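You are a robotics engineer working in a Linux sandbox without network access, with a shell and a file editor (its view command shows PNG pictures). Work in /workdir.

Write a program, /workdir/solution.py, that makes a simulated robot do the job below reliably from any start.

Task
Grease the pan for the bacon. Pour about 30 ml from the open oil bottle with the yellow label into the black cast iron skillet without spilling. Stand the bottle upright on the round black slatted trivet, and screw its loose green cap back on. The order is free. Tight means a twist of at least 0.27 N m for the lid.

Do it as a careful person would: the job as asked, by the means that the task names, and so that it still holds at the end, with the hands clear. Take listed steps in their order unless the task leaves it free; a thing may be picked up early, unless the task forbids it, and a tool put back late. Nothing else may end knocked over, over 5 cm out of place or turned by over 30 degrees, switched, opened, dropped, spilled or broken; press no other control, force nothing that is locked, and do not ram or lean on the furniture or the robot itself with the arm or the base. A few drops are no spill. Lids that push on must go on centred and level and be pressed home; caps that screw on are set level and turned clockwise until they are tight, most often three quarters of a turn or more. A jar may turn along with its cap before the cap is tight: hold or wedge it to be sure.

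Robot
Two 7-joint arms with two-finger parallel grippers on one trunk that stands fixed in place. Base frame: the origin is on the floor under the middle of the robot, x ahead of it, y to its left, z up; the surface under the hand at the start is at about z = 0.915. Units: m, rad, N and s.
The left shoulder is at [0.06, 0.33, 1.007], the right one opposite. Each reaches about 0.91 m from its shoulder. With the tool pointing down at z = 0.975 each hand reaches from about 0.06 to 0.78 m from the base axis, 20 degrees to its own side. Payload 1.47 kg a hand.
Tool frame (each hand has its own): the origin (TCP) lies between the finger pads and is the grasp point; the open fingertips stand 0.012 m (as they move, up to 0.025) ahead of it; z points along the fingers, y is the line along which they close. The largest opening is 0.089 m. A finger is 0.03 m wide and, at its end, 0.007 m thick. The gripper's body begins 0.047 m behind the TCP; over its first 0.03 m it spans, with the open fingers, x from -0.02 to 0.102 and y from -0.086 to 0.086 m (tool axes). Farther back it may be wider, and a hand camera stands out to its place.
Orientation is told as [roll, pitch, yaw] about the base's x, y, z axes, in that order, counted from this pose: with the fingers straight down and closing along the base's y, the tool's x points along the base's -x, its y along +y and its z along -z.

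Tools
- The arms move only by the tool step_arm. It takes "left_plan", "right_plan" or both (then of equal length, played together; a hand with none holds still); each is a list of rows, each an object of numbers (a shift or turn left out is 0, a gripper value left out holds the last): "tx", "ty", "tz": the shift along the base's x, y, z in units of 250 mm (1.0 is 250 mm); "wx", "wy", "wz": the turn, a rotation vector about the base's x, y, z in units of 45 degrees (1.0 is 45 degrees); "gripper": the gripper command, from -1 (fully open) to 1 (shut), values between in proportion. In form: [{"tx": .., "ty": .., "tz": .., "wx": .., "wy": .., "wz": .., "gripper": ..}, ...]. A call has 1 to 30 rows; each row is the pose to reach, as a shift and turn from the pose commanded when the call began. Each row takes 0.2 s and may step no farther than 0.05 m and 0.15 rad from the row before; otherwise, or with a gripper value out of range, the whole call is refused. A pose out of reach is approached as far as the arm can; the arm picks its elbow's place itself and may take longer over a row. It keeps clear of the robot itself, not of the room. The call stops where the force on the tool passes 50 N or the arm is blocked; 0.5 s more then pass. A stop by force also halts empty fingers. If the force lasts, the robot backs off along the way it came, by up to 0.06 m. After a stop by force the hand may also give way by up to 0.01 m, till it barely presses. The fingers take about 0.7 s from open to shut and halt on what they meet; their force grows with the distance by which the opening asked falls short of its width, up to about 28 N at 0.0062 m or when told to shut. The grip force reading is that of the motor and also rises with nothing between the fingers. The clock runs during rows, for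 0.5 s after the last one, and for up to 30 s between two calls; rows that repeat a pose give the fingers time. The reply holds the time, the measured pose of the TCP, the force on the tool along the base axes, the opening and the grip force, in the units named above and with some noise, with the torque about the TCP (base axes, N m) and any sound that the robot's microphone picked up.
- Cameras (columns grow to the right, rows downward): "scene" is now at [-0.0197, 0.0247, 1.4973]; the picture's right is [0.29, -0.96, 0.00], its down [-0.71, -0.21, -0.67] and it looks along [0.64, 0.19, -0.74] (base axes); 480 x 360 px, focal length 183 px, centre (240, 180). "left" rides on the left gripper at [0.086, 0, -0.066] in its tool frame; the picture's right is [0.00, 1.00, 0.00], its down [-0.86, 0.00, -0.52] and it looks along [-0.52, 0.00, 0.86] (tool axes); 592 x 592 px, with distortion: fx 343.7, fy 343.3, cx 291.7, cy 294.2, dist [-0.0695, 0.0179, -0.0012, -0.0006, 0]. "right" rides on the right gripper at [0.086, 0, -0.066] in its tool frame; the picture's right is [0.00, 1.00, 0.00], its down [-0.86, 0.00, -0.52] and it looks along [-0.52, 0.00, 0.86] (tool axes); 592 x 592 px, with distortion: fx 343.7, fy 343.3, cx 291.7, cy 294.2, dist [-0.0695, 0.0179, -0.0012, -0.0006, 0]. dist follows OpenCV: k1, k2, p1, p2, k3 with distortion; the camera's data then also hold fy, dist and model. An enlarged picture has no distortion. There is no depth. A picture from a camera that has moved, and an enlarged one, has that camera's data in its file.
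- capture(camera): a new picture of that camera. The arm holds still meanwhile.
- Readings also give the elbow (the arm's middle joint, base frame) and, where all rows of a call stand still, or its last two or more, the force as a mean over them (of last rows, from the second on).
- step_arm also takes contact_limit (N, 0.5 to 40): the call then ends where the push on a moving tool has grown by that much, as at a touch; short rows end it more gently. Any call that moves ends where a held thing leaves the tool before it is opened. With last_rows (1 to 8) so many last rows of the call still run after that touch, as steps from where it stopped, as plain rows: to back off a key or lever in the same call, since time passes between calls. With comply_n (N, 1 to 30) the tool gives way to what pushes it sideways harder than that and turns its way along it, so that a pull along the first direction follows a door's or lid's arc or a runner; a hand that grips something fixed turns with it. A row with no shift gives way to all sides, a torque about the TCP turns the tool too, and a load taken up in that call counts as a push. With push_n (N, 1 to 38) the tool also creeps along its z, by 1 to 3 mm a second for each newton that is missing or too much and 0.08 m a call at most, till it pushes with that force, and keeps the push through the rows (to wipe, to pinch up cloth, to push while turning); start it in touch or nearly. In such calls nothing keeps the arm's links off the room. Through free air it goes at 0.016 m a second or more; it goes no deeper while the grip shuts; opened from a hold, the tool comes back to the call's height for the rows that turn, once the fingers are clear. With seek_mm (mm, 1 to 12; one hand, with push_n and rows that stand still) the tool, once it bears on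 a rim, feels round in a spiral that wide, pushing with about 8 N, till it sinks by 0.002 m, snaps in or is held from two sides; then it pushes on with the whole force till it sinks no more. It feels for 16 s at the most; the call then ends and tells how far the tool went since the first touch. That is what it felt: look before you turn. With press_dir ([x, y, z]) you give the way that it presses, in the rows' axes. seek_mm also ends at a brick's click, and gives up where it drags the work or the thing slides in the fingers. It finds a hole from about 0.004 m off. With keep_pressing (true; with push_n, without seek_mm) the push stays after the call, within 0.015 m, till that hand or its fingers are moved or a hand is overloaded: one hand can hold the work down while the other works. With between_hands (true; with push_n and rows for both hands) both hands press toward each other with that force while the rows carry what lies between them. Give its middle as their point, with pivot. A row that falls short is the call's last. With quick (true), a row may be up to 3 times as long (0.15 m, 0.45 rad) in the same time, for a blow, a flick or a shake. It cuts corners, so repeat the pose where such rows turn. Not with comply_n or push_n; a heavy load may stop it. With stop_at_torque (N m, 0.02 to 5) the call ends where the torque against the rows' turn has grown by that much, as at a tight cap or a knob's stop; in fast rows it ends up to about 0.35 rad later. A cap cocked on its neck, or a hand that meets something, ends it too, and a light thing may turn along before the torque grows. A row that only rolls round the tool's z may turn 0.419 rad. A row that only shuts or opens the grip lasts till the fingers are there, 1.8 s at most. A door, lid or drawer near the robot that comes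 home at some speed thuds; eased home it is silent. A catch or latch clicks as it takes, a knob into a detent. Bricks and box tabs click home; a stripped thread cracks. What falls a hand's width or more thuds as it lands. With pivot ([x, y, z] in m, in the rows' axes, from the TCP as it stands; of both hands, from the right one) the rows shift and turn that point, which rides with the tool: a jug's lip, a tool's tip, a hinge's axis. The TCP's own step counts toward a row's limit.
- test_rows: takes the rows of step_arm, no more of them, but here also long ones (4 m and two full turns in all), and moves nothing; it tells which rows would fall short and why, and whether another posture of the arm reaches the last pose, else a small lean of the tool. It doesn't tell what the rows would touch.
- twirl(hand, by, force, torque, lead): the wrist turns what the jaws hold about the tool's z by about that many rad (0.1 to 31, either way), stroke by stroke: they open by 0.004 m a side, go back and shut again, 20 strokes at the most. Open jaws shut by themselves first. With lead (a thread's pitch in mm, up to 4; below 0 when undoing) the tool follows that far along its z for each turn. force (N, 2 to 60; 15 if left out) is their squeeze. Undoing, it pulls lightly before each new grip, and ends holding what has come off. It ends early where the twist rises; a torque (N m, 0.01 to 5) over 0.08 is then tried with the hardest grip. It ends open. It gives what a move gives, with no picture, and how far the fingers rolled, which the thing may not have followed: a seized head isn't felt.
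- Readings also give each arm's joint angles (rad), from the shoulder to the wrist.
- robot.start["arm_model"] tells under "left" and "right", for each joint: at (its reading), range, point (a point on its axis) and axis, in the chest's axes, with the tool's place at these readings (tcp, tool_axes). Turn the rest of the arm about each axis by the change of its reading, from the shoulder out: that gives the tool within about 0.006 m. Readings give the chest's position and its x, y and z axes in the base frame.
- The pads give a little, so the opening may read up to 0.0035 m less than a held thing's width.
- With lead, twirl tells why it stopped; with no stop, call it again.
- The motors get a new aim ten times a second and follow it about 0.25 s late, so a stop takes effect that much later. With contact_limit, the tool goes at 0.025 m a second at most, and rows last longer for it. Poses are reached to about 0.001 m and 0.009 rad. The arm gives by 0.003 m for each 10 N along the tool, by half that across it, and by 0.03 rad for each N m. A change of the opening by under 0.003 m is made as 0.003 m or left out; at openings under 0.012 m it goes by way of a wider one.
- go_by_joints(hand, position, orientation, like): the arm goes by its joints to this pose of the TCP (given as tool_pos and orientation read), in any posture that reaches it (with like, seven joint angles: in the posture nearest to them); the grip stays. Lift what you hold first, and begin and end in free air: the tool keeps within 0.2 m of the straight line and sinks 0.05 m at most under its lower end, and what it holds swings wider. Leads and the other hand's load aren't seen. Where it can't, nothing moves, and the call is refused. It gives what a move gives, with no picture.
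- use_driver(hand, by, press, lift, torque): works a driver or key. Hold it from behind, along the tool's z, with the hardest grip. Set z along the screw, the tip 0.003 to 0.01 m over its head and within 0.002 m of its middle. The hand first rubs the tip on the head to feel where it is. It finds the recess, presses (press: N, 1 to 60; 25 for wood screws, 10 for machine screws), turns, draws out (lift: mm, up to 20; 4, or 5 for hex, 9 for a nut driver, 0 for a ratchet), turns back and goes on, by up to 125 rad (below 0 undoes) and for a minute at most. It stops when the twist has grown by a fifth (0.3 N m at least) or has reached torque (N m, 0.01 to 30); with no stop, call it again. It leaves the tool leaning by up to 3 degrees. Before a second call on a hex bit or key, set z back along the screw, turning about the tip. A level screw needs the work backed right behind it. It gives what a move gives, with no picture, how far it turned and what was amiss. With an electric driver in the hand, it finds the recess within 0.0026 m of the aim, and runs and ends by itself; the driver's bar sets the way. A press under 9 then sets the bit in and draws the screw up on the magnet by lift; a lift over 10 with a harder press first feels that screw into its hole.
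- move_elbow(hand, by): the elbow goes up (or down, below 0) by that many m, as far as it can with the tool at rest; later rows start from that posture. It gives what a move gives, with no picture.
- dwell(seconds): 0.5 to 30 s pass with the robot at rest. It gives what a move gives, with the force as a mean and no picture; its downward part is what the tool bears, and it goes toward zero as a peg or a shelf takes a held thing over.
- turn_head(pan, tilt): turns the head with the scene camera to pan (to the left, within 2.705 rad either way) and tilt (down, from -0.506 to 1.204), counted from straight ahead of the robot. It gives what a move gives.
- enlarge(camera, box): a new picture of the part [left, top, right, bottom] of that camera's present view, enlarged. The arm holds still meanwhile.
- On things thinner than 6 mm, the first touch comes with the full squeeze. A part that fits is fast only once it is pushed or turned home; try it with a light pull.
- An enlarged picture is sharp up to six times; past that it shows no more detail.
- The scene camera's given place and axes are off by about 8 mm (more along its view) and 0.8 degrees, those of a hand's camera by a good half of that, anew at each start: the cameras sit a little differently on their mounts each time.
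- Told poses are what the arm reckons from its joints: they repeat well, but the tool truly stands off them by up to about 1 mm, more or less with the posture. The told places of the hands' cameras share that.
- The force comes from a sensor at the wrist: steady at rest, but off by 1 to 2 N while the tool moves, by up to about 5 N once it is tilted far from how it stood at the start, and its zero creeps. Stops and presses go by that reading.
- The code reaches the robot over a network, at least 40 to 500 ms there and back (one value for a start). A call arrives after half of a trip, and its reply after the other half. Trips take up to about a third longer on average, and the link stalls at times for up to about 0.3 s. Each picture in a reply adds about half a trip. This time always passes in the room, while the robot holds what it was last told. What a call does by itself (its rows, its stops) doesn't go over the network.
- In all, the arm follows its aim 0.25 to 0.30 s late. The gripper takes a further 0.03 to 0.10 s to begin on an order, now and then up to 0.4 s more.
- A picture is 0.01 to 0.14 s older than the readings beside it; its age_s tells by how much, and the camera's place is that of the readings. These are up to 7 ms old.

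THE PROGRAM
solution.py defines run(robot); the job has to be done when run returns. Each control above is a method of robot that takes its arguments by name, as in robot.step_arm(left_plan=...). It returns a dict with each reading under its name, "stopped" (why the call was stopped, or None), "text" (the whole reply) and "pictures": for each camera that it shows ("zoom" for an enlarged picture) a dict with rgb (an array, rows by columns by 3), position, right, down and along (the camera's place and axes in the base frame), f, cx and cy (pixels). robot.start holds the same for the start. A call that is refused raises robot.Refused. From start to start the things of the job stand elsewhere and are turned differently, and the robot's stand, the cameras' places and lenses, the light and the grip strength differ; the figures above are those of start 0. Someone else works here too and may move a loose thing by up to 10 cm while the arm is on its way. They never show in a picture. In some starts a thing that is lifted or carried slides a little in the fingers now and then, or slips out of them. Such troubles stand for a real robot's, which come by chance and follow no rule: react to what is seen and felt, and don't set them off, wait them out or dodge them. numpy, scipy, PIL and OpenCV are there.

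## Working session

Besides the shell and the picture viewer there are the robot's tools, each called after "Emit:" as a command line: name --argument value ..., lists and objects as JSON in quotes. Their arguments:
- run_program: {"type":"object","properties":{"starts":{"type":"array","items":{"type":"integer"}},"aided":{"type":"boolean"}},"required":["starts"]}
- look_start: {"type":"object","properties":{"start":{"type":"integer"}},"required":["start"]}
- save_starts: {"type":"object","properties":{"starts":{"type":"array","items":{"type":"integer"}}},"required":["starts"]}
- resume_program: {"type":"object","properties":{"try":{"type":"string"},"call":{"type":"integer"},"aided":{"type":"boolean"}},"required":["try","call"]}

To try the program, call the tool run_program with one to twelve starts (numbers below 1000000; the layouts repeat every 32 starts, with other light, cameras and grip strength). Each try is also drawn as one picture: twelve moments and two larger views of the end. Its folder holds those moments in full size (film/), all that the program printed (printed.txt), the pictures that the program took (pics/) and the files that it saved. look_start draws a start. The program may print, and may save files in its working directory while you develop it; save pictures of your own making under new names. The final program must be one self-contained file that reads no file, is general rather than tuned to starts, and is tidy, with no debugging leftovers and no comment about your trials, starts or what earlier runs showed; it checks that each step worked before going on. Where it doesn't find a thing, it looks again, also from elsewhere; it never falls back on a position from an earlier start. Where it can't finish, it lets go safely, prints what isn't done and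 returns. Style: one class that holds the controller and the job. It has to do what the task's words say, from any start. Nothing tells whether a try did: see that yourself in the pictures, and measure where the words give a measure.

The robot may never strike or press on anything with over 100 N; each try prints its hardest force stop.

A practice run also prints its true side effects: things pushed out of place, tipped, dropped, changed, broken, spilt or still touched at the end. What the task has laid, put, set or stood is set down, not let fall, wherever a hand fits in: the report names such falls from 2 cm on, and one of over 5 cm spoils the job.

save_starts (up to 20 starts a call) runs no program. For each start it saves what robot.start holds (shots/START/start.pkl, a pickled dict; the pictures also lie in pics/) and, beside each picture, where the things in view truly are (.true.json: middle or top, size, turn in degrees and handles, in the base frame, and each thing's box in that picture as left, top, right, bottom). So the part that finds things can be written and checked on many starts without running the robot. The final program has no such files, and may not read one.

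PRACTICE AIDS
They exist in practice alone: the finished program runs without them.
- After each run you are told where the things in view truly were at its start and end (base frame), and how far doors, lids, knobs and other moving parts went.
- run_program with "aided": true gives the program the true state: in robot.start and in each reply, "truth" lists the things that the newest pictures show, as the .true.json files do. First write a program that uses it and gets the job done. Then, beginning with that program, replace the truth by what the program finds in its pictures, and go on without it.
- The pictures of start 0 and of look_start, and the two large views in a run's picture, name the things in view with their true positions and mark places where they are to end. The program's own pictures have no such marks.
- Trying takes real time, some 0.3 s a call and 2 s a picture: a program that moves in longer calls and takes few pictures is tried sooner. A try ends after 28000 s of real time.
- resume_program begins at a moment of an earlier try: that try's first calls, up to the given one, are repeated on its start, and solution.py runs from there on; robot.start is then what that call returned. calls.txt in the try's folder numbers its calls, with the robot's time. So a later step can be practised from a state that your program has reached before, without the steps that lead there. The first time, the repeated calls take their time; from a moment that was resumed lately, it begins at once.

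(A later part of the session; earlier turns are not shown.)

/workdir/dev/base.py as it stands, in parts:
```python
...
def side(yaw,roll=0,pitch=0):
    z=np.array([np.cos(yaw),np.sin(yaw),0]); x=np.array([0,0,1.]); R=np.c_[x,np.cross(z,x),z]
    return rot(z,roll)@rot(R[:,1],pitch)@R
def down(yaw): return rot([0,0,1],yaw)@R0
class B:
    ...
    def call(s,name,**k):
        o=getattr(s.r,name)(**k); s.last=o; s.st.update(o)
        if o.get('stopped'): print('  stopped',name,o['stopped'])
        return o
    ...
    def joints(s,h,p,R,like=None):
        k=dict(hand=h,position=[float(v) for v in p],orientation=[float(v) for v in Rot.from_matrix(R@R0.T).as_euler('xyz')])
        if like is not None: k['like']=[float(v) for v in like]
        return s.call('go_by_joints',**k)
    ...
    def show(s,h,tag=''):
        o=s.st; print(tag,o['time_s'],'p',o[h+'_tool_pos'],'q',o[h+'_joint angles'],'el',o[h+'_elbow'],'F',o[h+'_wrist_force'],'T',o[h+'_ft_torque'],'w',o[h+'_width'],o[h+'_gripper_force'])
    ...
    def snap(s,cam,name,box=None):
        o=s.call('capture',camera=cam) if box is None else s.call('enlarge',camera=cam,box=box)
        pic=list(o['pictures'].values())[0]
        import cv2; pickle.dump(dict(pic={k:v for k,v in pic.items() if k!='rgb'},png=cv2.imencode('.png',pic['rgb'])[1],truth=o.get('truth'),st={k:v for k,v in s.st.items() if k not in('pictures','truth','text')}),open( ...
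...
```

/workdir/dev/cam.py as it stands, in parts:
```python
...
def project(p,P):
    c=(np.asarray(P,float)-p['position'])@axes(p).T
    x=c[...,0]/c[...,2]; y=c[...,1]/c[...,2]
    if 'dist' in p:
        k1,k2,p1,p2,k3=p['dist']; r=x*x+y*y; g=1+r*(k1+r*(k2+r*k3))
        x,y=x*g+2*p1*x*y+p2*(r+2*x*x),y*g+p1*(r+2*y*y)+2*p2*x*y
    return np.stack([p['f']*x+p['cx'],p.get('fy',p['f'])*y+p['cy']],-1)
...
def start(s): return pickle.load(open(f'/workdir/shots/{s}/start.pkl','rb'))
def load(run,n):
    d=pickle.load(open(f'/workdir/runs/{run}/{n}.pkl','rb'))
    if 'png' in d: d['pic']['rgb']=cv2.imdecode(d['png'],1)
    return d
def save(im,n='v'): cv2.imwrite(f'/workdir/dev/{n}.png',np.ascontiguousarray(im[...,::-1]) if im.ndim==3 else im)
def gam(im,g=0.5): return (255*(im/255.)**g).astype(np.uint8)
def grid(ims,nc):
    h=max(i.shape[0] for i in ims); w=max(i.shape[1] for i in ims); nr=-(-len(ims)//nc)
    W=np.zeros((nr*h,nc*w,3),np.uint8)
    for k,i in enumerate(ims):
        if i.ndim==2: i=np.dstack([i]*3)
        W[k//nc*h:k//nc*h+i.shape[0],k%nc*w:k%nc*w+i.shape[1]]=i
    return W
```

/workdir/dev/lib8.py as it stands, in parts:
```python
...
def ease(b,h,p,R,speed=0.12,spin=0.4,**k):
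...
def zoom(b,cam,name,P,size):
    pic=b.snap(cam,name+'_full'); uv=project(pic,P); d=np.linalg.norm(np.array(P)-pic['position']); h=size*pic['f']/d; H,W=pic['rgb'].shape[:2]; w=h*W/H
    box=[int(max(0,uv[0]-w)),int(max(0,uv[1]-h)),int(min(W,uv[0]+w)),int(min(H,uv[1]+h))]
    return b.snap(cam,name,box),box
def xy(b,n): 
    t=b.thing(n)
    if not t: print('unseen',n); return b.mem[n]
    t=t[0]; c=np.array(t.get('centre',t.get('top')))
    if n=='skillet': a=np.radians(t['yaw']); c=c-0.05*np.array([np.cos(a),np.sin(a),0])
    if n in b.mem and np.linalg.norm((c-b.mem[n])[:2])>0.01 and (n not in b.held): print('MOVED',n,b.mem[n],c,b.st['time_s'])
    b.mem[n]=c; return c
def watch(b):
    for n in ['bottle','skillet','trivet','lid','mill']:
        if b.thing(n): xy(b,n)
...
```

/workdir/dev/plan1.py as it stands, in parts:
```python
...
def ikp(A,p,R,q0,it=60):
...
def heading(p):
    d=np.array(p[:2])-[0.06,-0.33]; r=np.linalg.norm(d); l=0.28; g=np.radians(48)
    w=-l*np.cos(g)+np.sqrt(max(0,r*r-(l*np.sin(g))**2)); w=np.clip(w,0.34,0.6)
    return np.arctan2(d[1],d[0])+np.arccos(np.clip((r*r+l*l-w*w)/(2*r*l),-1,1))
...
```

```bash
cd /workdir/dev; python3 -c "
from cam import *
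ims=[load('012_start1',n)['pic']['rgb'] for n in ['lifted','up1']]
save(grid([cv2.resize(gam(i,0.7),None,fx=1.5,fy=1.5) for i in ims],2))
for n in ['held','lifted','up1']:
    d=load('012_start1',n); print(d['st']['right_tool_pos'],d['st']['right_orientation'],[t for t in (d['truth']['things'] if isinstance(d['truth'],dict) else d['truth']) if 'bottle' in t['name']])
"; grep -h -i "weight\|lifted" ../runs/*/printed.txt | cut -c1-150 | head -30; ls ../runs/005_start4 ../runs/011_start0 ../runs/010_start2 | tr '\n' ' ' | cut -c1-1500
```

```text
[0.4494, 0.1849, 1.0206] [-1.889, 1.567, 2.686] [{'name': 'sunflower oil bottle', 'centre': [0.45, 0.187, 1.052], 'size': [0.08, 0.08, 0.273], 'yaw': 31.0, 'tilt': 0, 'foot_top_z': [0.915, 1.188]}]
[0.4482, 0.1864, 1.0594] [-0.129, 1.571, -1.827] [{'name': 'sunflower oil bottle', 'centre': [0.449, 0.189, 1.09], 'size': [0.08, 0.08, 0.273], 'yaw': 32.0, 'tilt': 1, 'foot_top_z': [0.953, 1.227]}]
[0.691, -0.0136, 1.15] [-2.332, 1.569, 1.996] [{'name': 'sunflower oil bottle', 'centre': [0.692, -0.012, 1.181], 'size': [0.08, 0.08, 0.273], 'yaw': 17.0, 'tilt': 0, 'foot_top_z': [1.044, 1.317]}]
lifted 0.5 32.1 [0.41, -0.7, -7.0] [0.06, 0.0, 0.09]
weight 6.4399999999999995
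   inhand lifted [0.03 0.   0.  ] 32.0 1 0.0771 23.6
../runs/005_start4: calls.txt film film.png l.pkl near.pkl pics printed.txt solution.py  ../runs/010_start2: calls.txt film film.png l0.pkl l79.pkl l80.pkl l81.pkl l82.pkl l83.pkl l84.pkl lend.pkl pics printed.txt solution.py t79.pkl t80.pkl t81.pkl t82.pkl t83.pkl t84.pkl up1.pkl  ../runs/011_start0: calls.txt film film.png held.pkl in.pkl near.pkl pics printed.txt solution.py 
```

View /workdir/dev/v.png

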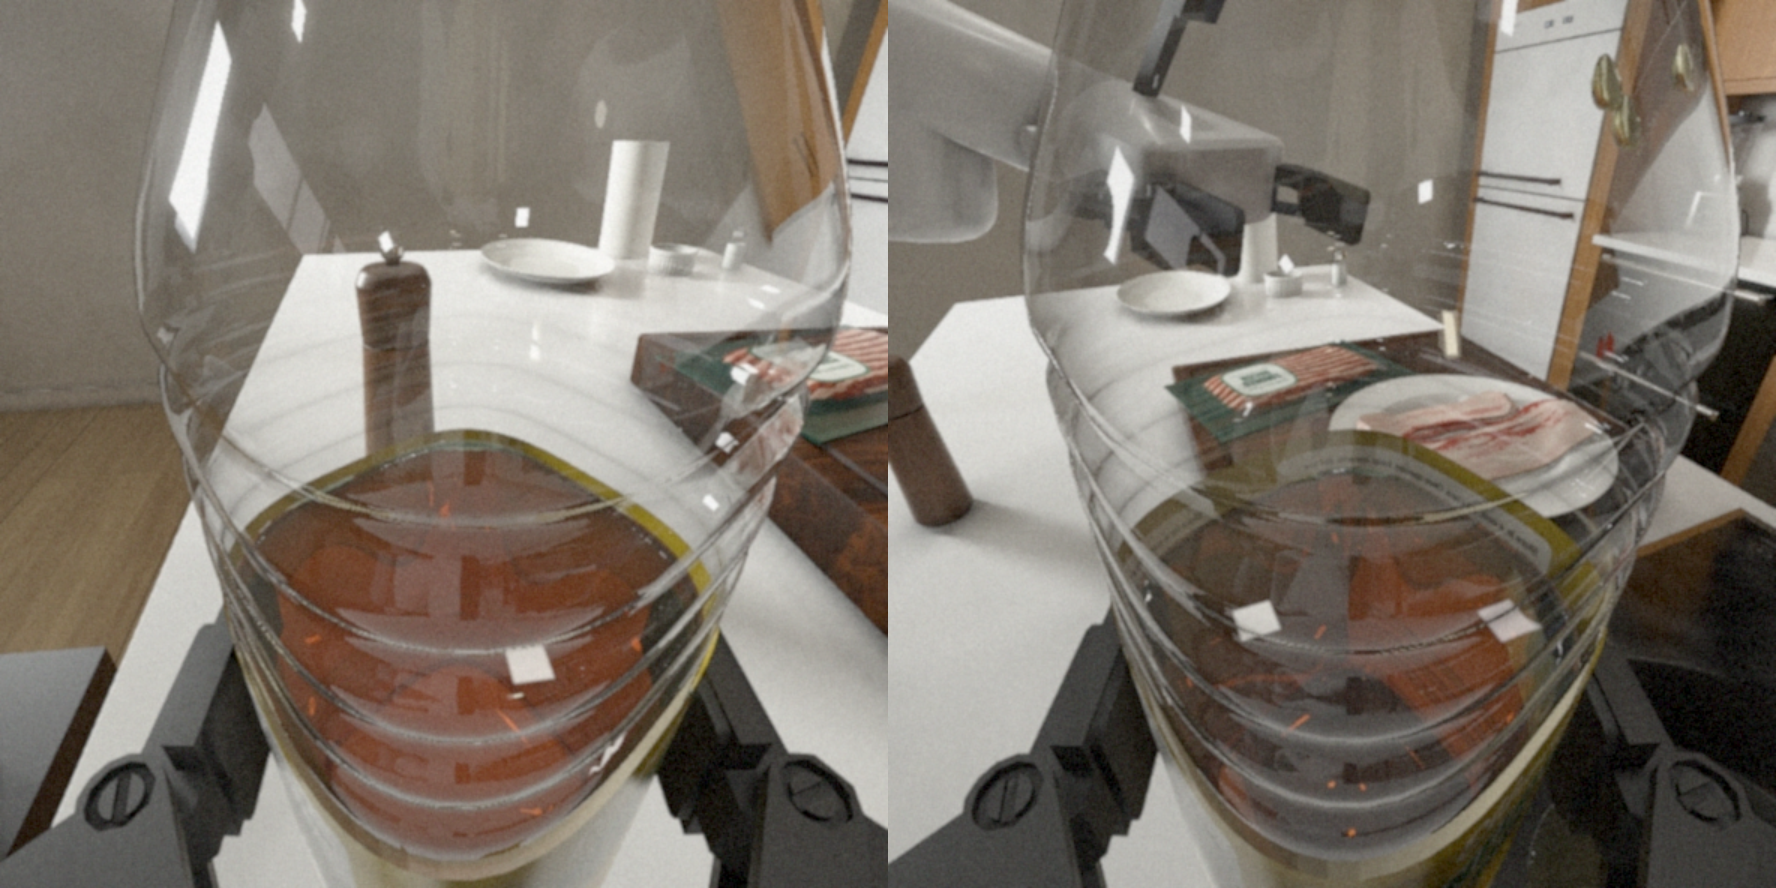

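```bash
cd /workdir; for r in 003_start0 004_start2 005_start4 005_start5 005_start34 011_start0 011_start1; do echo == $r; cut -c1-170 runs/$r/printed.txt | head -14; done; cd dev; python3 -c "
from cam import *
ims=[load('012_start1',n)['pic']['rgb'][260:360,200:420] for n in ['lifted','up1']]
a=[cv2.resize(gam(i,0.7),None,fx=4,fy=4,interpolation=cv2.INTER_CUBIC) for i in ims]
b=[cv2.resize(gam(load(r,n)['pic']['rgb'],0.7),None,fx=1.48,fy=1.48) for r,n in [('011_start0','held'),('010_start2','up1')]]
save(np.vstack([grid(a,2)[:,:1752],grid(b,2)[:,:1752]]))
"
```

```text
== 003_start0
/workdir/runs/003_start0 True
[{'name': 'sunflower oil bottle', 'centre': [0.443, 0.144, 1.051], 'size': [0.08, 0.08, 0.273], 'yaw': 51.0, 'tilt': 0, 'foot_top_z': [0.915, 1.188]}, {'name': 'cast iron
dict_keys(['stopped', 'text', 'time_s', 'left_tool_pos', 'left_orientation', 'left_wrist_force', 'left_ft_torque', 'left_width', 'left_gripper_force', 'left_joint angles'
time_s: 2.5
left_tool_pos: [0.2497, 0.4507, 1.3502]
left_orientation: [-0.004, 0.0, 0.0]
left_wrist_force: [-0.1, -0.4, -0.3]
left_ft_torque: [0.06, -0.02, 0.0]
left_width: 0.0887
left_gripper_force: 0.0
left_joint angles: [1.262, -0.623, -0.534, 1.021, -0.595, 2.59, -2.852]
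left_elbow: [0.045, 0.4659, 1.2711]
right_tool_pos: [0.3089, -0.0847, 1.2989]
right_orientation: [0.0, -0.002, -0.002]
== 004_start2
 8.2 p [0.4503, -0.1002, 1.2497] q [0.143, -0.431, -0.112, 2.288, 1.587, 1.356, -1.864] el [-0.0129, -0.3461, 1.295] F [0.7, 0.8, 0.0] T [-0.01, -0.01, 0.1] w 0.0888 0.1
 10.2 p [0.5191, 0.0085, 1.1999] q [0.232, 0.279, -0.072, 1.646, 1.525, 1.733, -1.93] el [0.189, -0.3031, 1.2741] F [0.2, 0.6, 0.3] T [-0.05, -0.03, 0.07] w 0.0888 0.1
 12.2 p [0.5183, 0.0075, 1.0405] q [0.216, 0.459, -0.051, 1.803, 1.492, 1.71, -2.271] el [0.233, -0.2952, 1.246] F [0.5, 0.5, 0.3] T [-0.04, -0.03, 0.11] w 0.0888 0.1
 14.2 p [0.4836, 0.1122, 1.0246] q [0.356, 0.475, 0.052, 1.819, 1.599, 1.499, -2.292] el [0.2279, -0.264, 1.2441] F [0.6, 0.7, 0.7] T [-0.1, -0.05, 0.12] w 0.0888 0.1
 18.9 p [0.4541, 0.1965, 1.0257] q [0.471, 0.517, 0.134, 1.754, 1.686, 1.332, -2.288] el [0.226, -0.2369, 1.2359] F [0.2, 0.3, 0.3] T [-0.04, -0.03, 0.06] w 0.0888 0.1
empty 2 22.0 [0.36, 0.53, 0.34] [-0.02, -0.03, 0.06]
empty 2 24.7 [0.39, 0.53, 0.34] [-0.06, -0.04, 0.05]
empty 2 27.5 [0.41, 0.51, 0.31] [-0.07, -0.04, 0.09]
 29.4 p [0.4546, 0.1957, 1.026] q [0.468, 0.518, 0.134, 1.754, 1.689, 1.335, -2.292] el [0.227, -0.2379, 1.2359] F [0.6, -2.2, 3.0] T [-0.05, 0.04, 0.11] w 0.0716 24.8
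 32.7 p [0.4533, 0.1992, 1.1093] q [0.501, 0.4, 0.105, 1.709, 1.676, 1.323, -2.126] el [0.1989, -0.247, 1.2568] F [0.3, 2.2, 3.1] T [-0.02, -0.1, 0.11] w 0.0712 26.0
 0.5 33.9 [0.85, 2.65, 3.5] [-0.03, -0.05, 0.15]
 0.5 35.2 [0.85, 2.64, 3.51] [0.01, -0.05, 0.09]
== 005_start4
[{'name': 'sunflower oil bottle', 'centre': [0.385, 0.035, 1.051], 'size': [0.08, 0.08, 0.273], 'yaw': -92.0, 'tilt': 0, 'foot_top_z': [0.915, 1.188]}]
 18.8 p [0.3844, 0.0353, 1.0253] q [0.068, -0.117, 0.344, 2.573, 1.951, 1.323, -2.501] el [0.0729, -0.3111, 1.3039] F [0.4, -0.4, -0.3] T [0.04, -0.02, 0.08] w 0.0888 0.1
empty 1 20.5 [0.39, -0.35, -0.2] [0.03, -0.02, 0.08]
 22.3 p [0.3847, 0.0342, 1.0256] q [0.066, -0.115, 0.34, 2.574, 1.951, 1.332, -2.506] el [0.074, -0.3111, 1.304] F [-0.4, -2.0, 2.9] T [0.09, 0.01, 0.04] w 0.0724 21.2
0.002 [0.39, -1.45, -1.72] 0.0724 20.8 [0.385, 0.036, 1.052] head pan, tilt: [-0.257, 0.761]
0.004 [0.45, -0.2, -6.86] 0.0724 19.7 [0.385, 0.037, 1.054] head pan, tilt: [-0.257, 0.761]
0.007 [0.54, 0.07, -6.66] 0.0724 20.7 [0.385, 0.036, 1.059] head pan, tilt: [-0.257, 0.761]
0.01 [0.5, -0.38, -7.17] 0.0724 20.2 [0.385, 0.036, 1.061] head pan, tilt: [-0.257, 0.761]
0.015 [0.61, -0.37, -6.98] 0.0724 20.7 [0.385, 0.036, 1.066] head pan, tilt: [-0.257, 0.761]
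0.02 [0.58, -0.08, -7.0] 0.0724 20.5 [0.385, 0.037, 1.071] head pan, tilt: [-0.257, 0.761]
0.03 [0.55, -0.29, -6.63] 0.0724 21.1 [0.385, 0.037, 1.081] head pan, tilt: [-0.257, 0.761]
[{'name': 'sunflower oil bottle', 'centre': [0.385, 0.037, 1.081], 'size': [0.08, 0.08, 0.273], 'yaw': -92.0, 'tilt': 0, 'foot_top_z': [0.944, 1.217]}]
== 005_start5
[{'name': 'sunflower oil bottle', 'centre': [0.388, 0.231, 1.051], 'size': [0.08, 0.08, 0.273], 'yaw': -91.0, 'tilt': 0, 'foot_top_z': [0.915, 1.188]}]
 23.1 p [0.3885, 0.2302, 1.0251] q [0.22, 0.332, 0.674, 2.077, 2.194, 0.873, -2.672] el [0.1839, -0.2689, 1.271] F [0.4, -0.5, -0.1] T [0.0, -0.11, 0.09] w 0.0887 0.2
empty 1 24.8 [0.4, -0.57, -0.03] [-0.02, -0.11, 0.08]
 26.7 p [0.3885, 0.2298, 1.0257] q [0.218, 0.332, 0.674, 2.075, 2.18, 0.873, -2.66] el [0.1839, -0.2689, 1.271] F [-0.9, -3.5, 2.5] T [0.04, -0.05, 0.1] w 0.0724 26.4
0.002 [-0.85, -3.65, 1.67] 0.0724 26.6 [0.389, 0.233, 1.052] head pan, tilt: [0.035, 0.824]
0.004 [0.52, -0.69, -6.55] 0.0721 26.5 [0.388, 0.235, 1.054] head pan, tilt: [0.035, 0.824]
0.007 [0.56, -0.53, -6.94] 0.0721 26.3 [0.388, 0.234, 1.059] head pan, tilt: [0.035, 0.824]
0.01 [0.44, -0.37, -7.3] 0.0721 26.5 [0.388, 0.234, 1.061] head pan, tilt: [0.035, 0.824]
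0.015 [0.31, -0.08, -7.49] 0.0721 26.3 [0.388, 0.233, 1.066] head pan, tilt: [0.035, 0.824]
0.02 [0.33, -0.28, -7.53] 0.0721 26.1 [0.389, 0.234, 1.071] head pan, tilt: [0.035, 0.824]
0.03 [0.42, -0.22, -7.02] 0.0721 26.2 [0.388, 0.234, 1.081] head pan, tilt: [0.035, 0.824]
[{'name': 'sunflower oil bottle', 'centre': [0.388, 0.234, 1.081], 'size': [0.08, 0.08, 0.273], 'yaw': -92.0, 'tilt': 0, 'foot_top_z': [0.944, 1.218]}]
== 005_start34
[{'name': 'sunflower oil bottle', 'centre': [0.454, 0.197, 1.051], 'size': [0.08, 0.08, 0.273], 'yaw': 109.0, 'tilt': 0, 'foot_top_z': [0.915, 1.188]}]
 19.2 p [0.4545, 0.1971, 1.0243] q [0.272, 0.546, 0.387, 1.756, 1.607, 1.23, -2.306] el [0.241, -0.259, 1.2321] F [0.5, 0.4, 0.3] T [-0.03, -0.02, 0.07] w 0.0889 0.1
empty 1 20.7 [0.13, 0.19, 0.39] [-0.05, -0.03, 0.01]
 22.8 p [0.4547, 0.1961, 1.0244] q [0.271, 0.545, 0.386, 1.756, 1.604, 1.232, -2.302] el [0.241, -0.259, 1.2319] F [2.0, -2.1, 0.6] T [0.04, -0.28, -0.01] w 0.0714 27.0
0.002 [0.79, 0.13, -6.05] 0.0714 27.3 [0.453, 0.199, 1.052] head pan, tilt: [-0.073, 0.7]
0.004 [0.48, 0.17, -7.92] 0.0714 27.0 [0.453, 0.199, 1.057] head pan, tilt: [-0.073, 0.7]
0.007 [0.27, -0.05, -8.17] 0.0714 26.8 [0.454, 0.199, 1.059] head pan, tilt: [-0.073, 0.7]
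0.01 [0.29, 0.14, -7.75] 0.0714 26.4 [0.453, 0.199, 1.063] head pan, tilt: [-0.073, 0.7]
0.015 [0.11, 0.33, -7.83] 0.0714 26.9 [0.453, 0.199, 1.066] head pan, tilt: [-0.073, 0.7]
0.02 [0.8, 0.1, -7.94] 0.0714 26.4 [0.454, 0.198, 1.072] head pan, tilt: [-0.073, 0.7]
0.03 [0.51, 0.22, -7.71] 0.0714 26.7 [0.454, 0.198, 1.082] head pan, tilt: [-0.073, 0.7]
[{'name': 'sunflower oil bottle', 'centre': [0.454, 0.198, 1.082], 'size': [0.08, 0.08, 0.273], 'yaw': 109.0, 'tilt': 0, 'foot_top_z': [0.946, 1.219]}]
== 011_start0
[{'name': 'sunflower oil bottle', 'centre': [0.443, 0.144, 1.051], 'size': [0.08, 0.08, 0.273], 'yaw': 51.0, 'tilt': 0, 'foot_top_z': [0.915, 1.188]}]
 20.6 p [0.4432, 0.1438, 1.0246] q [0.033, 0.159, 0.693, 2.265, 2.365, 0.916, -2.724] el [0.1451, -0.2939, 1.29] F [-0.1, -0.3, 0.4] T [-0.03, 0.02, -0.05] w 0.0887 0.0
[{'name': 'sunflower oil bottle', 'centre': [0.443, 0.144, 1.051], 'size': [0.08, 0.08, 0.273], 'yaw': 51.0, 'tilt': 0, 'foot_top_z': [0.915, 1.188]}]
 23.2 p [0.4431, 0.1426, 1.025] q [0.031, 0.155, 0.691, 2.271, 2.365, 0.923, -2.726] el [0.144, -0.294, 1.2902] F [-0.5, -2.9, 0.3] T [0.04, -0.05, -0.04] w 0.0784 25.9
[{'name': 'sunflower oil bottle', 'centre': [0.443, 0.145, 1.052], 'size': [0.08, 0.08, 0.273], 'yaw': 52.0, 'tilt': 0, 'foot_top_z': [0.915, 1.188]}]
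 26.5 p [0.4428, 0.1432, 1.0548] q [0.033, 0.073, 0.696, 2.257, 2.354, 0.88, -2.635] el [0.121, -0.294, 1.2959] F [0.0, 0.1, -8.4] T [-0.03, 0.02, -0.06] w 0.078 26.3
[{'name': 'sunflower oil bottle', 'centre': [0.443, 0.144, 1.06], 'size': [0.08, 0.08, 0.273], 'yaw': 53.0, 'tilt': 0, 'foot_top_z': [0.923, 1.197]}]
== 011_start1
[{'name': 'sunflower oil bottle', 'centre': [0.449, 0.186, 1.051], 'size': [0.08, 0.08, 0.273], 'yaw': 30.0, 'tilt': 0, 'foot_top_z': [0.915, 1.188]}]
 21.0 p [0.4488, 0.1865, 1.0255] q [0.035, 0.302, 0.791, 2.122, 2.417, 0.792, -2.827] el [0.1809, -0.288, 1.276] F [0.5, -1.0, -0.6] T [0.09, -0.03, 0.12] w 0.0888 0.0
[{'name': 'sunflower oil bottle', 'centre': [0.449, 0.186, 1.051], 'size': [0.08, 0.08, 0.273], 'yaw': 30.0, 'tilt': 0, 'foot_top_z': [0.915, 1.188]}]
 23.5 p [0.4487, 0.1855, 1.0257] q [0.033, 0.298, 0.791, 2.126, 2.419, 0.798, -2.829] el [0.1799, -0.2891, 1.276] F [0.7, -3.0, -0.2] T [0.09, -0.02, 0.11] w 0.0759 22.5
[{'name': 'sunflower oil bottle', 'centre': [0.449, 0.187, 1.052], 'size': [0.08, 0.08, 0.273], 'yaw': 30.0, 'tilt': 0, 'foot_top_z': [0.915, 1.188]}]
 26.8 p [0.4489, 0.1864, 1.0558] q [0.024, 0.23, 0.803, 2.107, 2.384, 0.763, -2.73] el [0.1609, -0.29, 1.2841] F [0.7, -0.8, -7.1] T [0.1, -0.03, 0.13] w 0.0759 22.4
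[{'name': 'sunflower oil bottle', 'centre': [0.449, 0.188, 1.082], 'size': [0.08, 0.08, 0.273], 'yaw': 31.0, 'tilt': 0, 'foot_top_z': [0.945, 1.218]}]
```

View /workdir/dev/v.png

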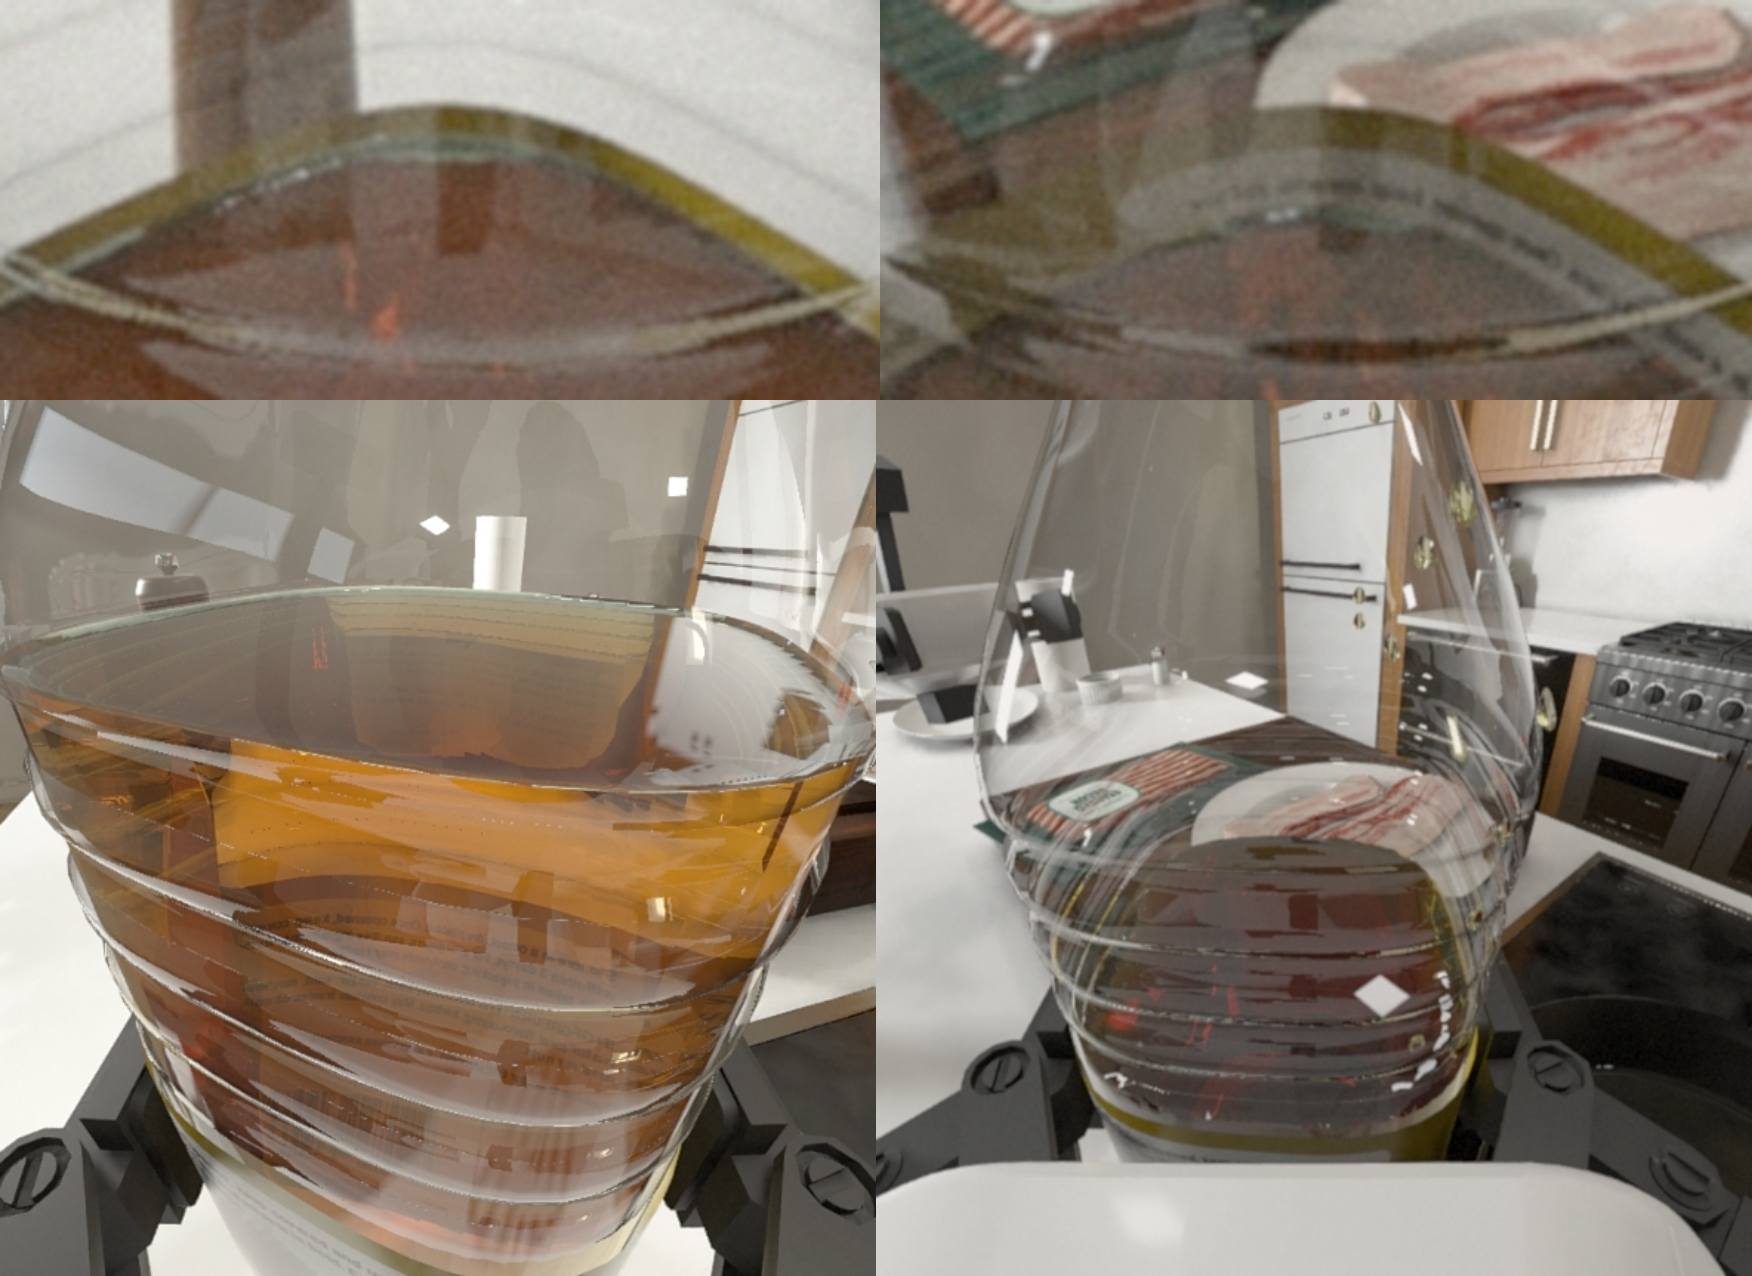

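```bash
cd /workdir/dev; python3 - <<'E'
from cam import *
from scipy.spatial.transform import Rotation as Rot
np.set_printoptions(precision=3)
R0=np.diag([-1.,1,-1]); ims=[]
for s in range(32):
    d=start(s); out=[]
    for h in ['left','right']:
        p=d['pictures'][h]; R=Rot.from_euler('xyz',d[h+'_orientation']).as_matrix()@R0
        a=np.array(p['along'])@R
        out+=[(np.array(p['position'])-d[h+'_tool_pos'])@R,round(np.degrees(np.arctan2(-a[0],a[2])),1),round(p['f']),p['rgb'].shape[:2]]
    p=d['pictures']['scene']
    if s<14: print(s,*out,np.array(p['position']),round(p['f']),p['rgb'].shape[:2],d['chest position'],d['left_tool_pos'],d['right_tool_pos'])
    if s<12: ims.append(cv2.resize(d['pictures']['left']['rgb'],(400,400)))
save(grid(ims,4))
print({k:v for k,v in d['pictures']['left'].items() if k!='rgb'}); print(d.keys())
E
```

```text
0 [ 0.086  0.    -0.067] 31.3 344 (592, 592) [ 0.086  0.    -0.066] 31.3 344 (592, 592) [-0.02   0.025  1.497] 183 (360, 480) [-0.0001, 0.0001, 1.007] [0.2577, 0.1904, 1.2996] [0.3089, -0.0844, 1.2989]
1 [ 0.087 -0.    -0.067] 31.1 344 (592, 592) [ 0.087  0.    -0.066] 31.2 344 (592, 592) [-0.008  0.018  1.516] 204 (360, 480) [-0.0, 0.0, 1.007] [0.2916, 0.133, 1.2988] [0.3025, -0.1052, 1.2989]
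2 [ 0.087 -0.    -0.067] 31.1 344 (592, 592) [ 0.086  0.001 -0.066] 31.0 344 (592, 592) [-0.008 -0.013  1.514] 196 (360, 480) [-0.0001, 0.0002, 1.007] [0.3066, 0.0962, 1.2989] [0.2964, -0.1219, 1.2992]
3 [ 0.086  0.    -0.067] 31.2 344 (592, 592) [ 0.086 -0.    -0.066] 31.2 344 (592, 592) [-0.012 -0.002  1.504] 221 (360, 480) [0.0001, -0.0001, 1.0068] [0.3021, 0.1058, 1.2988] [0.2687, -0.1744, 1.2989]
4 [ 0.086 -0.    -0.067] 31.2 344 (592, 592) [ 0.087 -0.    -0.066] 31.2 344 (592, 592) [-0.015 -0.023  1.504] 191 (360, 480) [-0.0001, 0.0, 1.007] [0.3063, 0.0929, 1.2982] [0.2938, -0.1272, 1.2988]
5 [ 0.086 -0.    -0.067] 31.1 344 (592, 592) [ 0.087 -0.    -0.066] 31.1 344 (592, 592) [-0.015  0.003  1.498] 197 (360, 480) [0.0001, -0.0002, 1.007] [0.2605, 0.1868, 1.2993] [0.3271, -0.3302, 1.2992]
6 [ 0.087  0.    -0.067] 31.3 344 (592, 592) [ 0.087  0.    -0.066] 31.2 344 (592, 592) [-0.016  0.002  1.497] 204 (360, 480) [0.0, -0.0001, 1.007] [0.2668, 0.1774, 1.3287] [0.327, -0.3298, 1.2297]
7 [ 0.087 -0.    -0.067] 31.1 344 (592, 592) [ 0.087  0.    -0.066] 31.1 344 (592, 592) [-0.013 -0.018  1.504] 248 (360, 480) [0.0, 0.0002, 1.0069] [0.303, 0.1034, 1.2989] [0.2959, -0.1232, 1.2989]
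8 [ 0.087 -0.    -0.067] 31.0 344 (592, 592) [ 0.087  0.    -0.066] 31.2 344 (592, 592) [-0.015  0.013  1.5  ] 246 (360, 480) [-0.0001, -0.0001, 1.0069] [0.2252, 0.5729, 1.2994] [0.3086, -0.0863, 1.299]
9 [ 0.086 -0.    -0.067] 31.2 344 (592, 592) [ 0.086 -0.    -0.066] 31.1 344 (592, 592) [-0.021  0.006  1.49 ] 210 (360, 480) [-0.0, -0.0, 1.007] [0.3106, 0.0803, 1.3205] [0.2987, -0.1173, 1.2989]
10 [ 0.086 -0.    -0.067] 31.2 344 (592, 592) [ 0.087  0.    -0.066] 31.2 344 (592, 592) [-0.016 -0.003  1.497] 214 (360, 480) [-0.0, -0.0, 1.007] [0.2842, 0.1486, 1.299] [0.2959, -0.1227, 1.2989]
11 [ 0.087  0.    -0.067] 31.1 344 (592, 592) [ 0.086 -0.001 -0.066] 31.1 344 (592, 592) [-0.021  0.022  1.495] 194 (360, 480) [-0.0001, -0.0001, 1.007] [0.2594, 0.1882, 1.2989] [0.3067, -0.0943, 1.2986]
12 [ 0.086 -0.    -0.067] 31.2 344 (592, 592) [ 0.087 -0.    -0.066] 31.2 344 (592, 592) [-0.007  0.002  1.514] 207 (360, 480) [-0.0, -0.0001, 1.007] [0.2812, 0.1529, 1.2991] [0.3119, -0.0729, 1.2988]
13 [ 0.087 -0.    -0.066] 31.2 344 (592, 592) [ 0.086  0.    -0.066] 31.2 344 (592, 592) [-0.011 -0.015  1.509] 231 (360, 480) [-0.0001, 0.0001, 1.0072] [0.2973, 0.1197, 1.2994] [0.2995, -0.112, 1.2987]
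{'position': array([0.177, 0.182, 1.366]), 'right': array([0.001, 1.   , 0.001]), 'down': array([ 0.855, -0.001,  0.519]), 'along': array([ 0.519,  0.   , -0.855]), 'f': 343.7, 'cx': 291.7, 'cy': 294.2, 'fy': 343.3, 'dist': array([-0.07 ,  0.018, -0.001, -0.001,  0.   ]), 'model': 'radial', 'age_s': 0.036}
dict_keys(['stopped', 'text', 'time_s', 'left_tool_pos', 'left_orientation', 'left_wrist_force', 'left_ft_torque', 'left_width', 'left_gripper_force', 'left_joint angles', 'left_elbow', 'right_tool_pos', 'right_orientation', 'right_wrist_force', 'right_ft_torque', 'right_width', 'right_gripper_force', 'right_joint angles', 'right_elbow', 'chest position', 'chest axes', 'head pan, tilt', 'pictures', 'arm_model'])
```

View /workdir/dev/v.png

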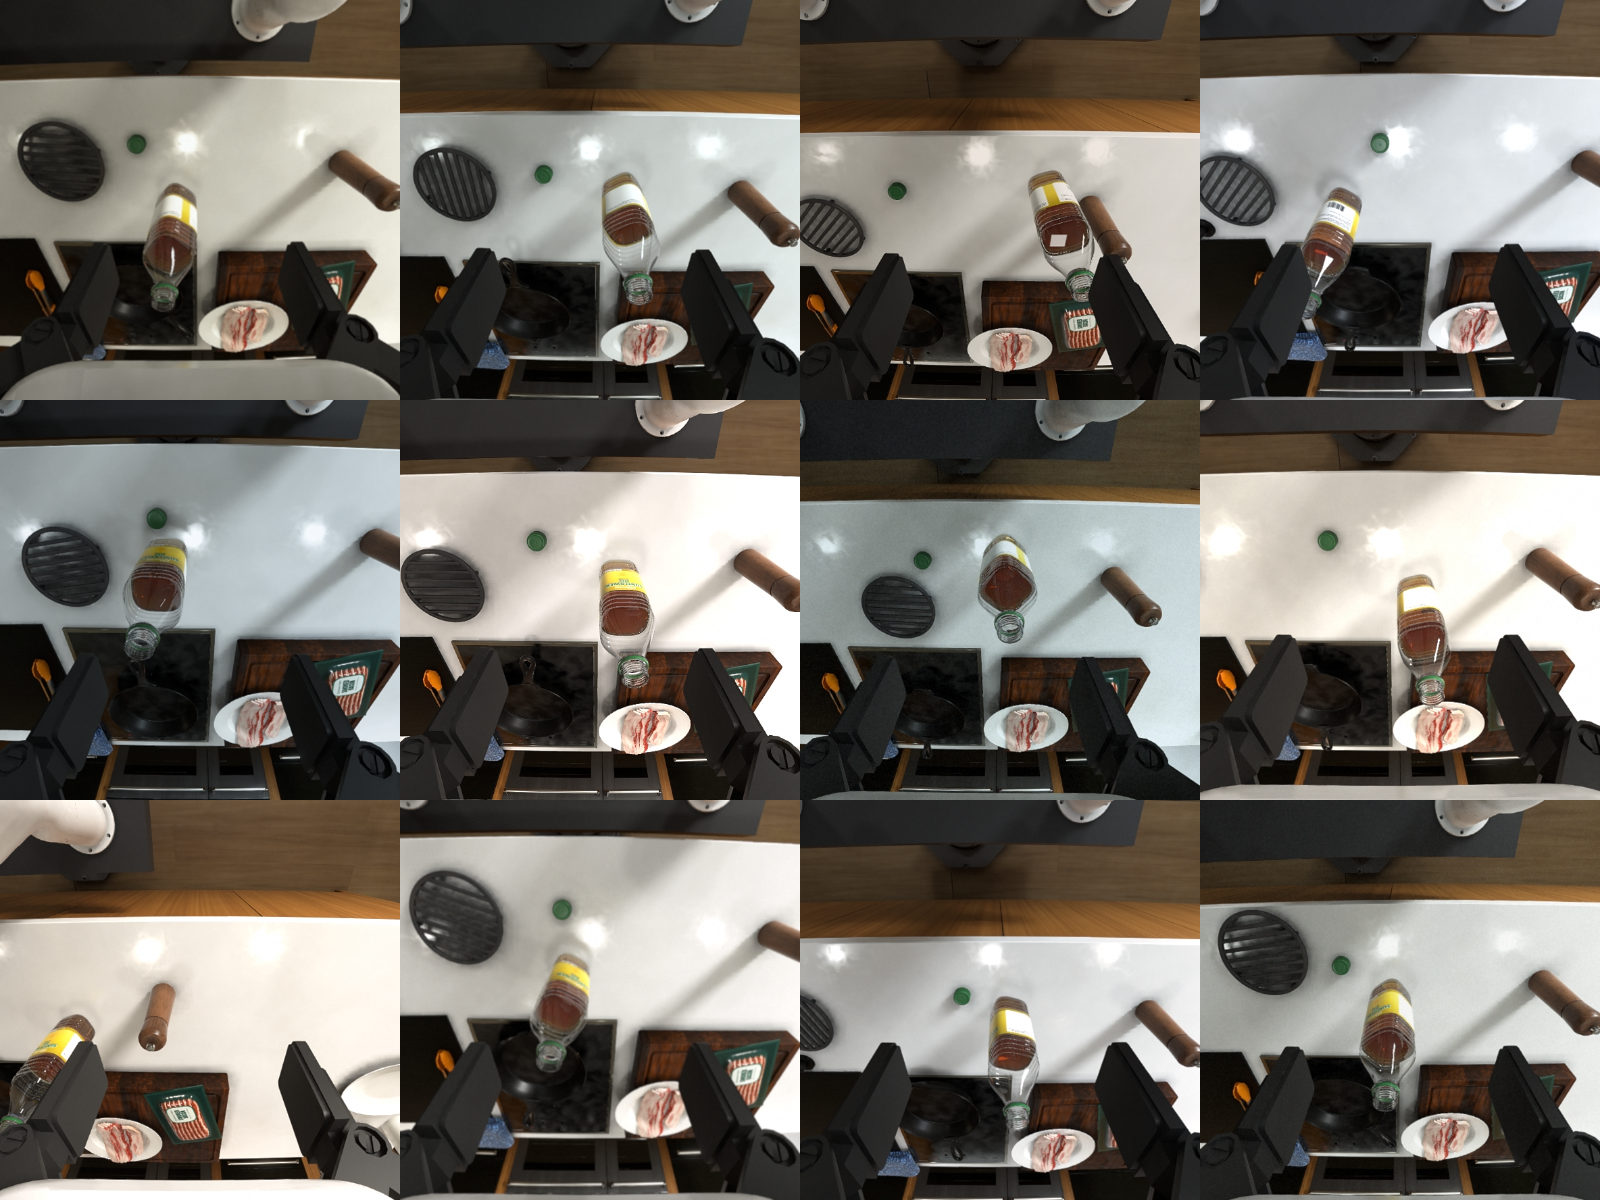

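```bash
cd /workdir; cat > dev/e11.py <<'E'
def near(b,cam,name,view,P,size):
    uv=project(view,P); h=size*view['f']/np.linalg.norm(np.array(P)-view['position']); H,W=view['rgb'].shape[:2]; w=h*W/H
    box=[int(max(0,uv[0]-w)),int(max(0,uv[1]-h)),int(min(W,uv[0]+w)),int(min(H,uv[1]+h))]
    return b.snap(cam,name,box)
def run(robot):
    b=B(robot); b.mem={}; b.held=[]; watch(b); Z=np.array([0,0,1.])
    La=Arm(robot.start['arm_model']['left'])
    b.joints('left',[0.28,0.40,1.34],down(0.6),[0,-0.4,0,1.4,0,2.0,-2.0])
    ease(b,'right',[0.35,-0.3,1.35],down(0),0.15)
    b.joints('right',[0.36,-0.32,1.32],side(1.3),[-0.5,-0.4,0,2.1,1.4,1.6,-1.9]); b.show('right')
    b.call('turn_head',pan=0.0,tilt=0.75); view=b.snap('scene','head'); watch(b)
    near(b,'scene','t_bottle',view,[0.42,0.15,1.08],0.2)
    near(b,'scene','t_hob',view,[0.79,-0.09,0.95],0.22)
    near(b,'scene','z_ring',view,xy(b,'bottle')+0.11*Z,0.07)
    c=xy(b,'bottle'); y=heading(c); R=side(y); p=np.r_[c[:2],1.2]-0.12*R[:,2]
    ease(b,'right',np.r_[p[:2],1.32],R,0.2); ease(b,'right',p,R,0.15); b.snap('right','s1'); watch(b)
    if np.linalg.norm(xy(b,'bottle')-c)<0.005:
        p=np.r_[c[:2],1.02]-0.085*R[:,2]; ease(b,'right',p,R); b.snap('right','s2'); watch(b)
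    c=xy(b,'bottle'); n=np.r_[c[:2],1.27]
    if np.linalg.norm(n[:2]-[0.06,0.33])<0.53:
        ease(b,'left',n,down(1.6),0.2,0.5); b.snap('left','n1'); watch(b)
    pan=xy(b,'skillet')
    for az,el,dist,off in [(110,48,0.5,10),(115,45,0.5,15),(115,42,0.56,15)]:
        a,e=np.radians([az,el]); C=np.r_[pan[:2],0.93]+dist*np.array([np.cos(e)*np.cos(a),np.cos(e)*np.sin(a),np.sin(e)])
        Rl=side(a-np.pi+np.radians(off),0,np.radians(31-el+3)); pl=C-Rl@[0.086,0,-0.066]
        q,ok=ikp(La,pl,Rl,[0,0.5,0,1.3,1.3,1.2,-1.6],30)
        if ok and q[3]>0.6: break
    ease(b,'left',[0.35,0.35,1.34],down(0.6),0.2,0.5)
    b.joints('left',pl+[0,0,0.06],Rl,q); b.show('left'); zoom(b,'left','l_pan',np.r_[pan[:2],0.95],0.17); watch(b)
E
cat dev/base.py dev/lib8.py dev/e11.py > solution.py
```

```text
(no output)
```

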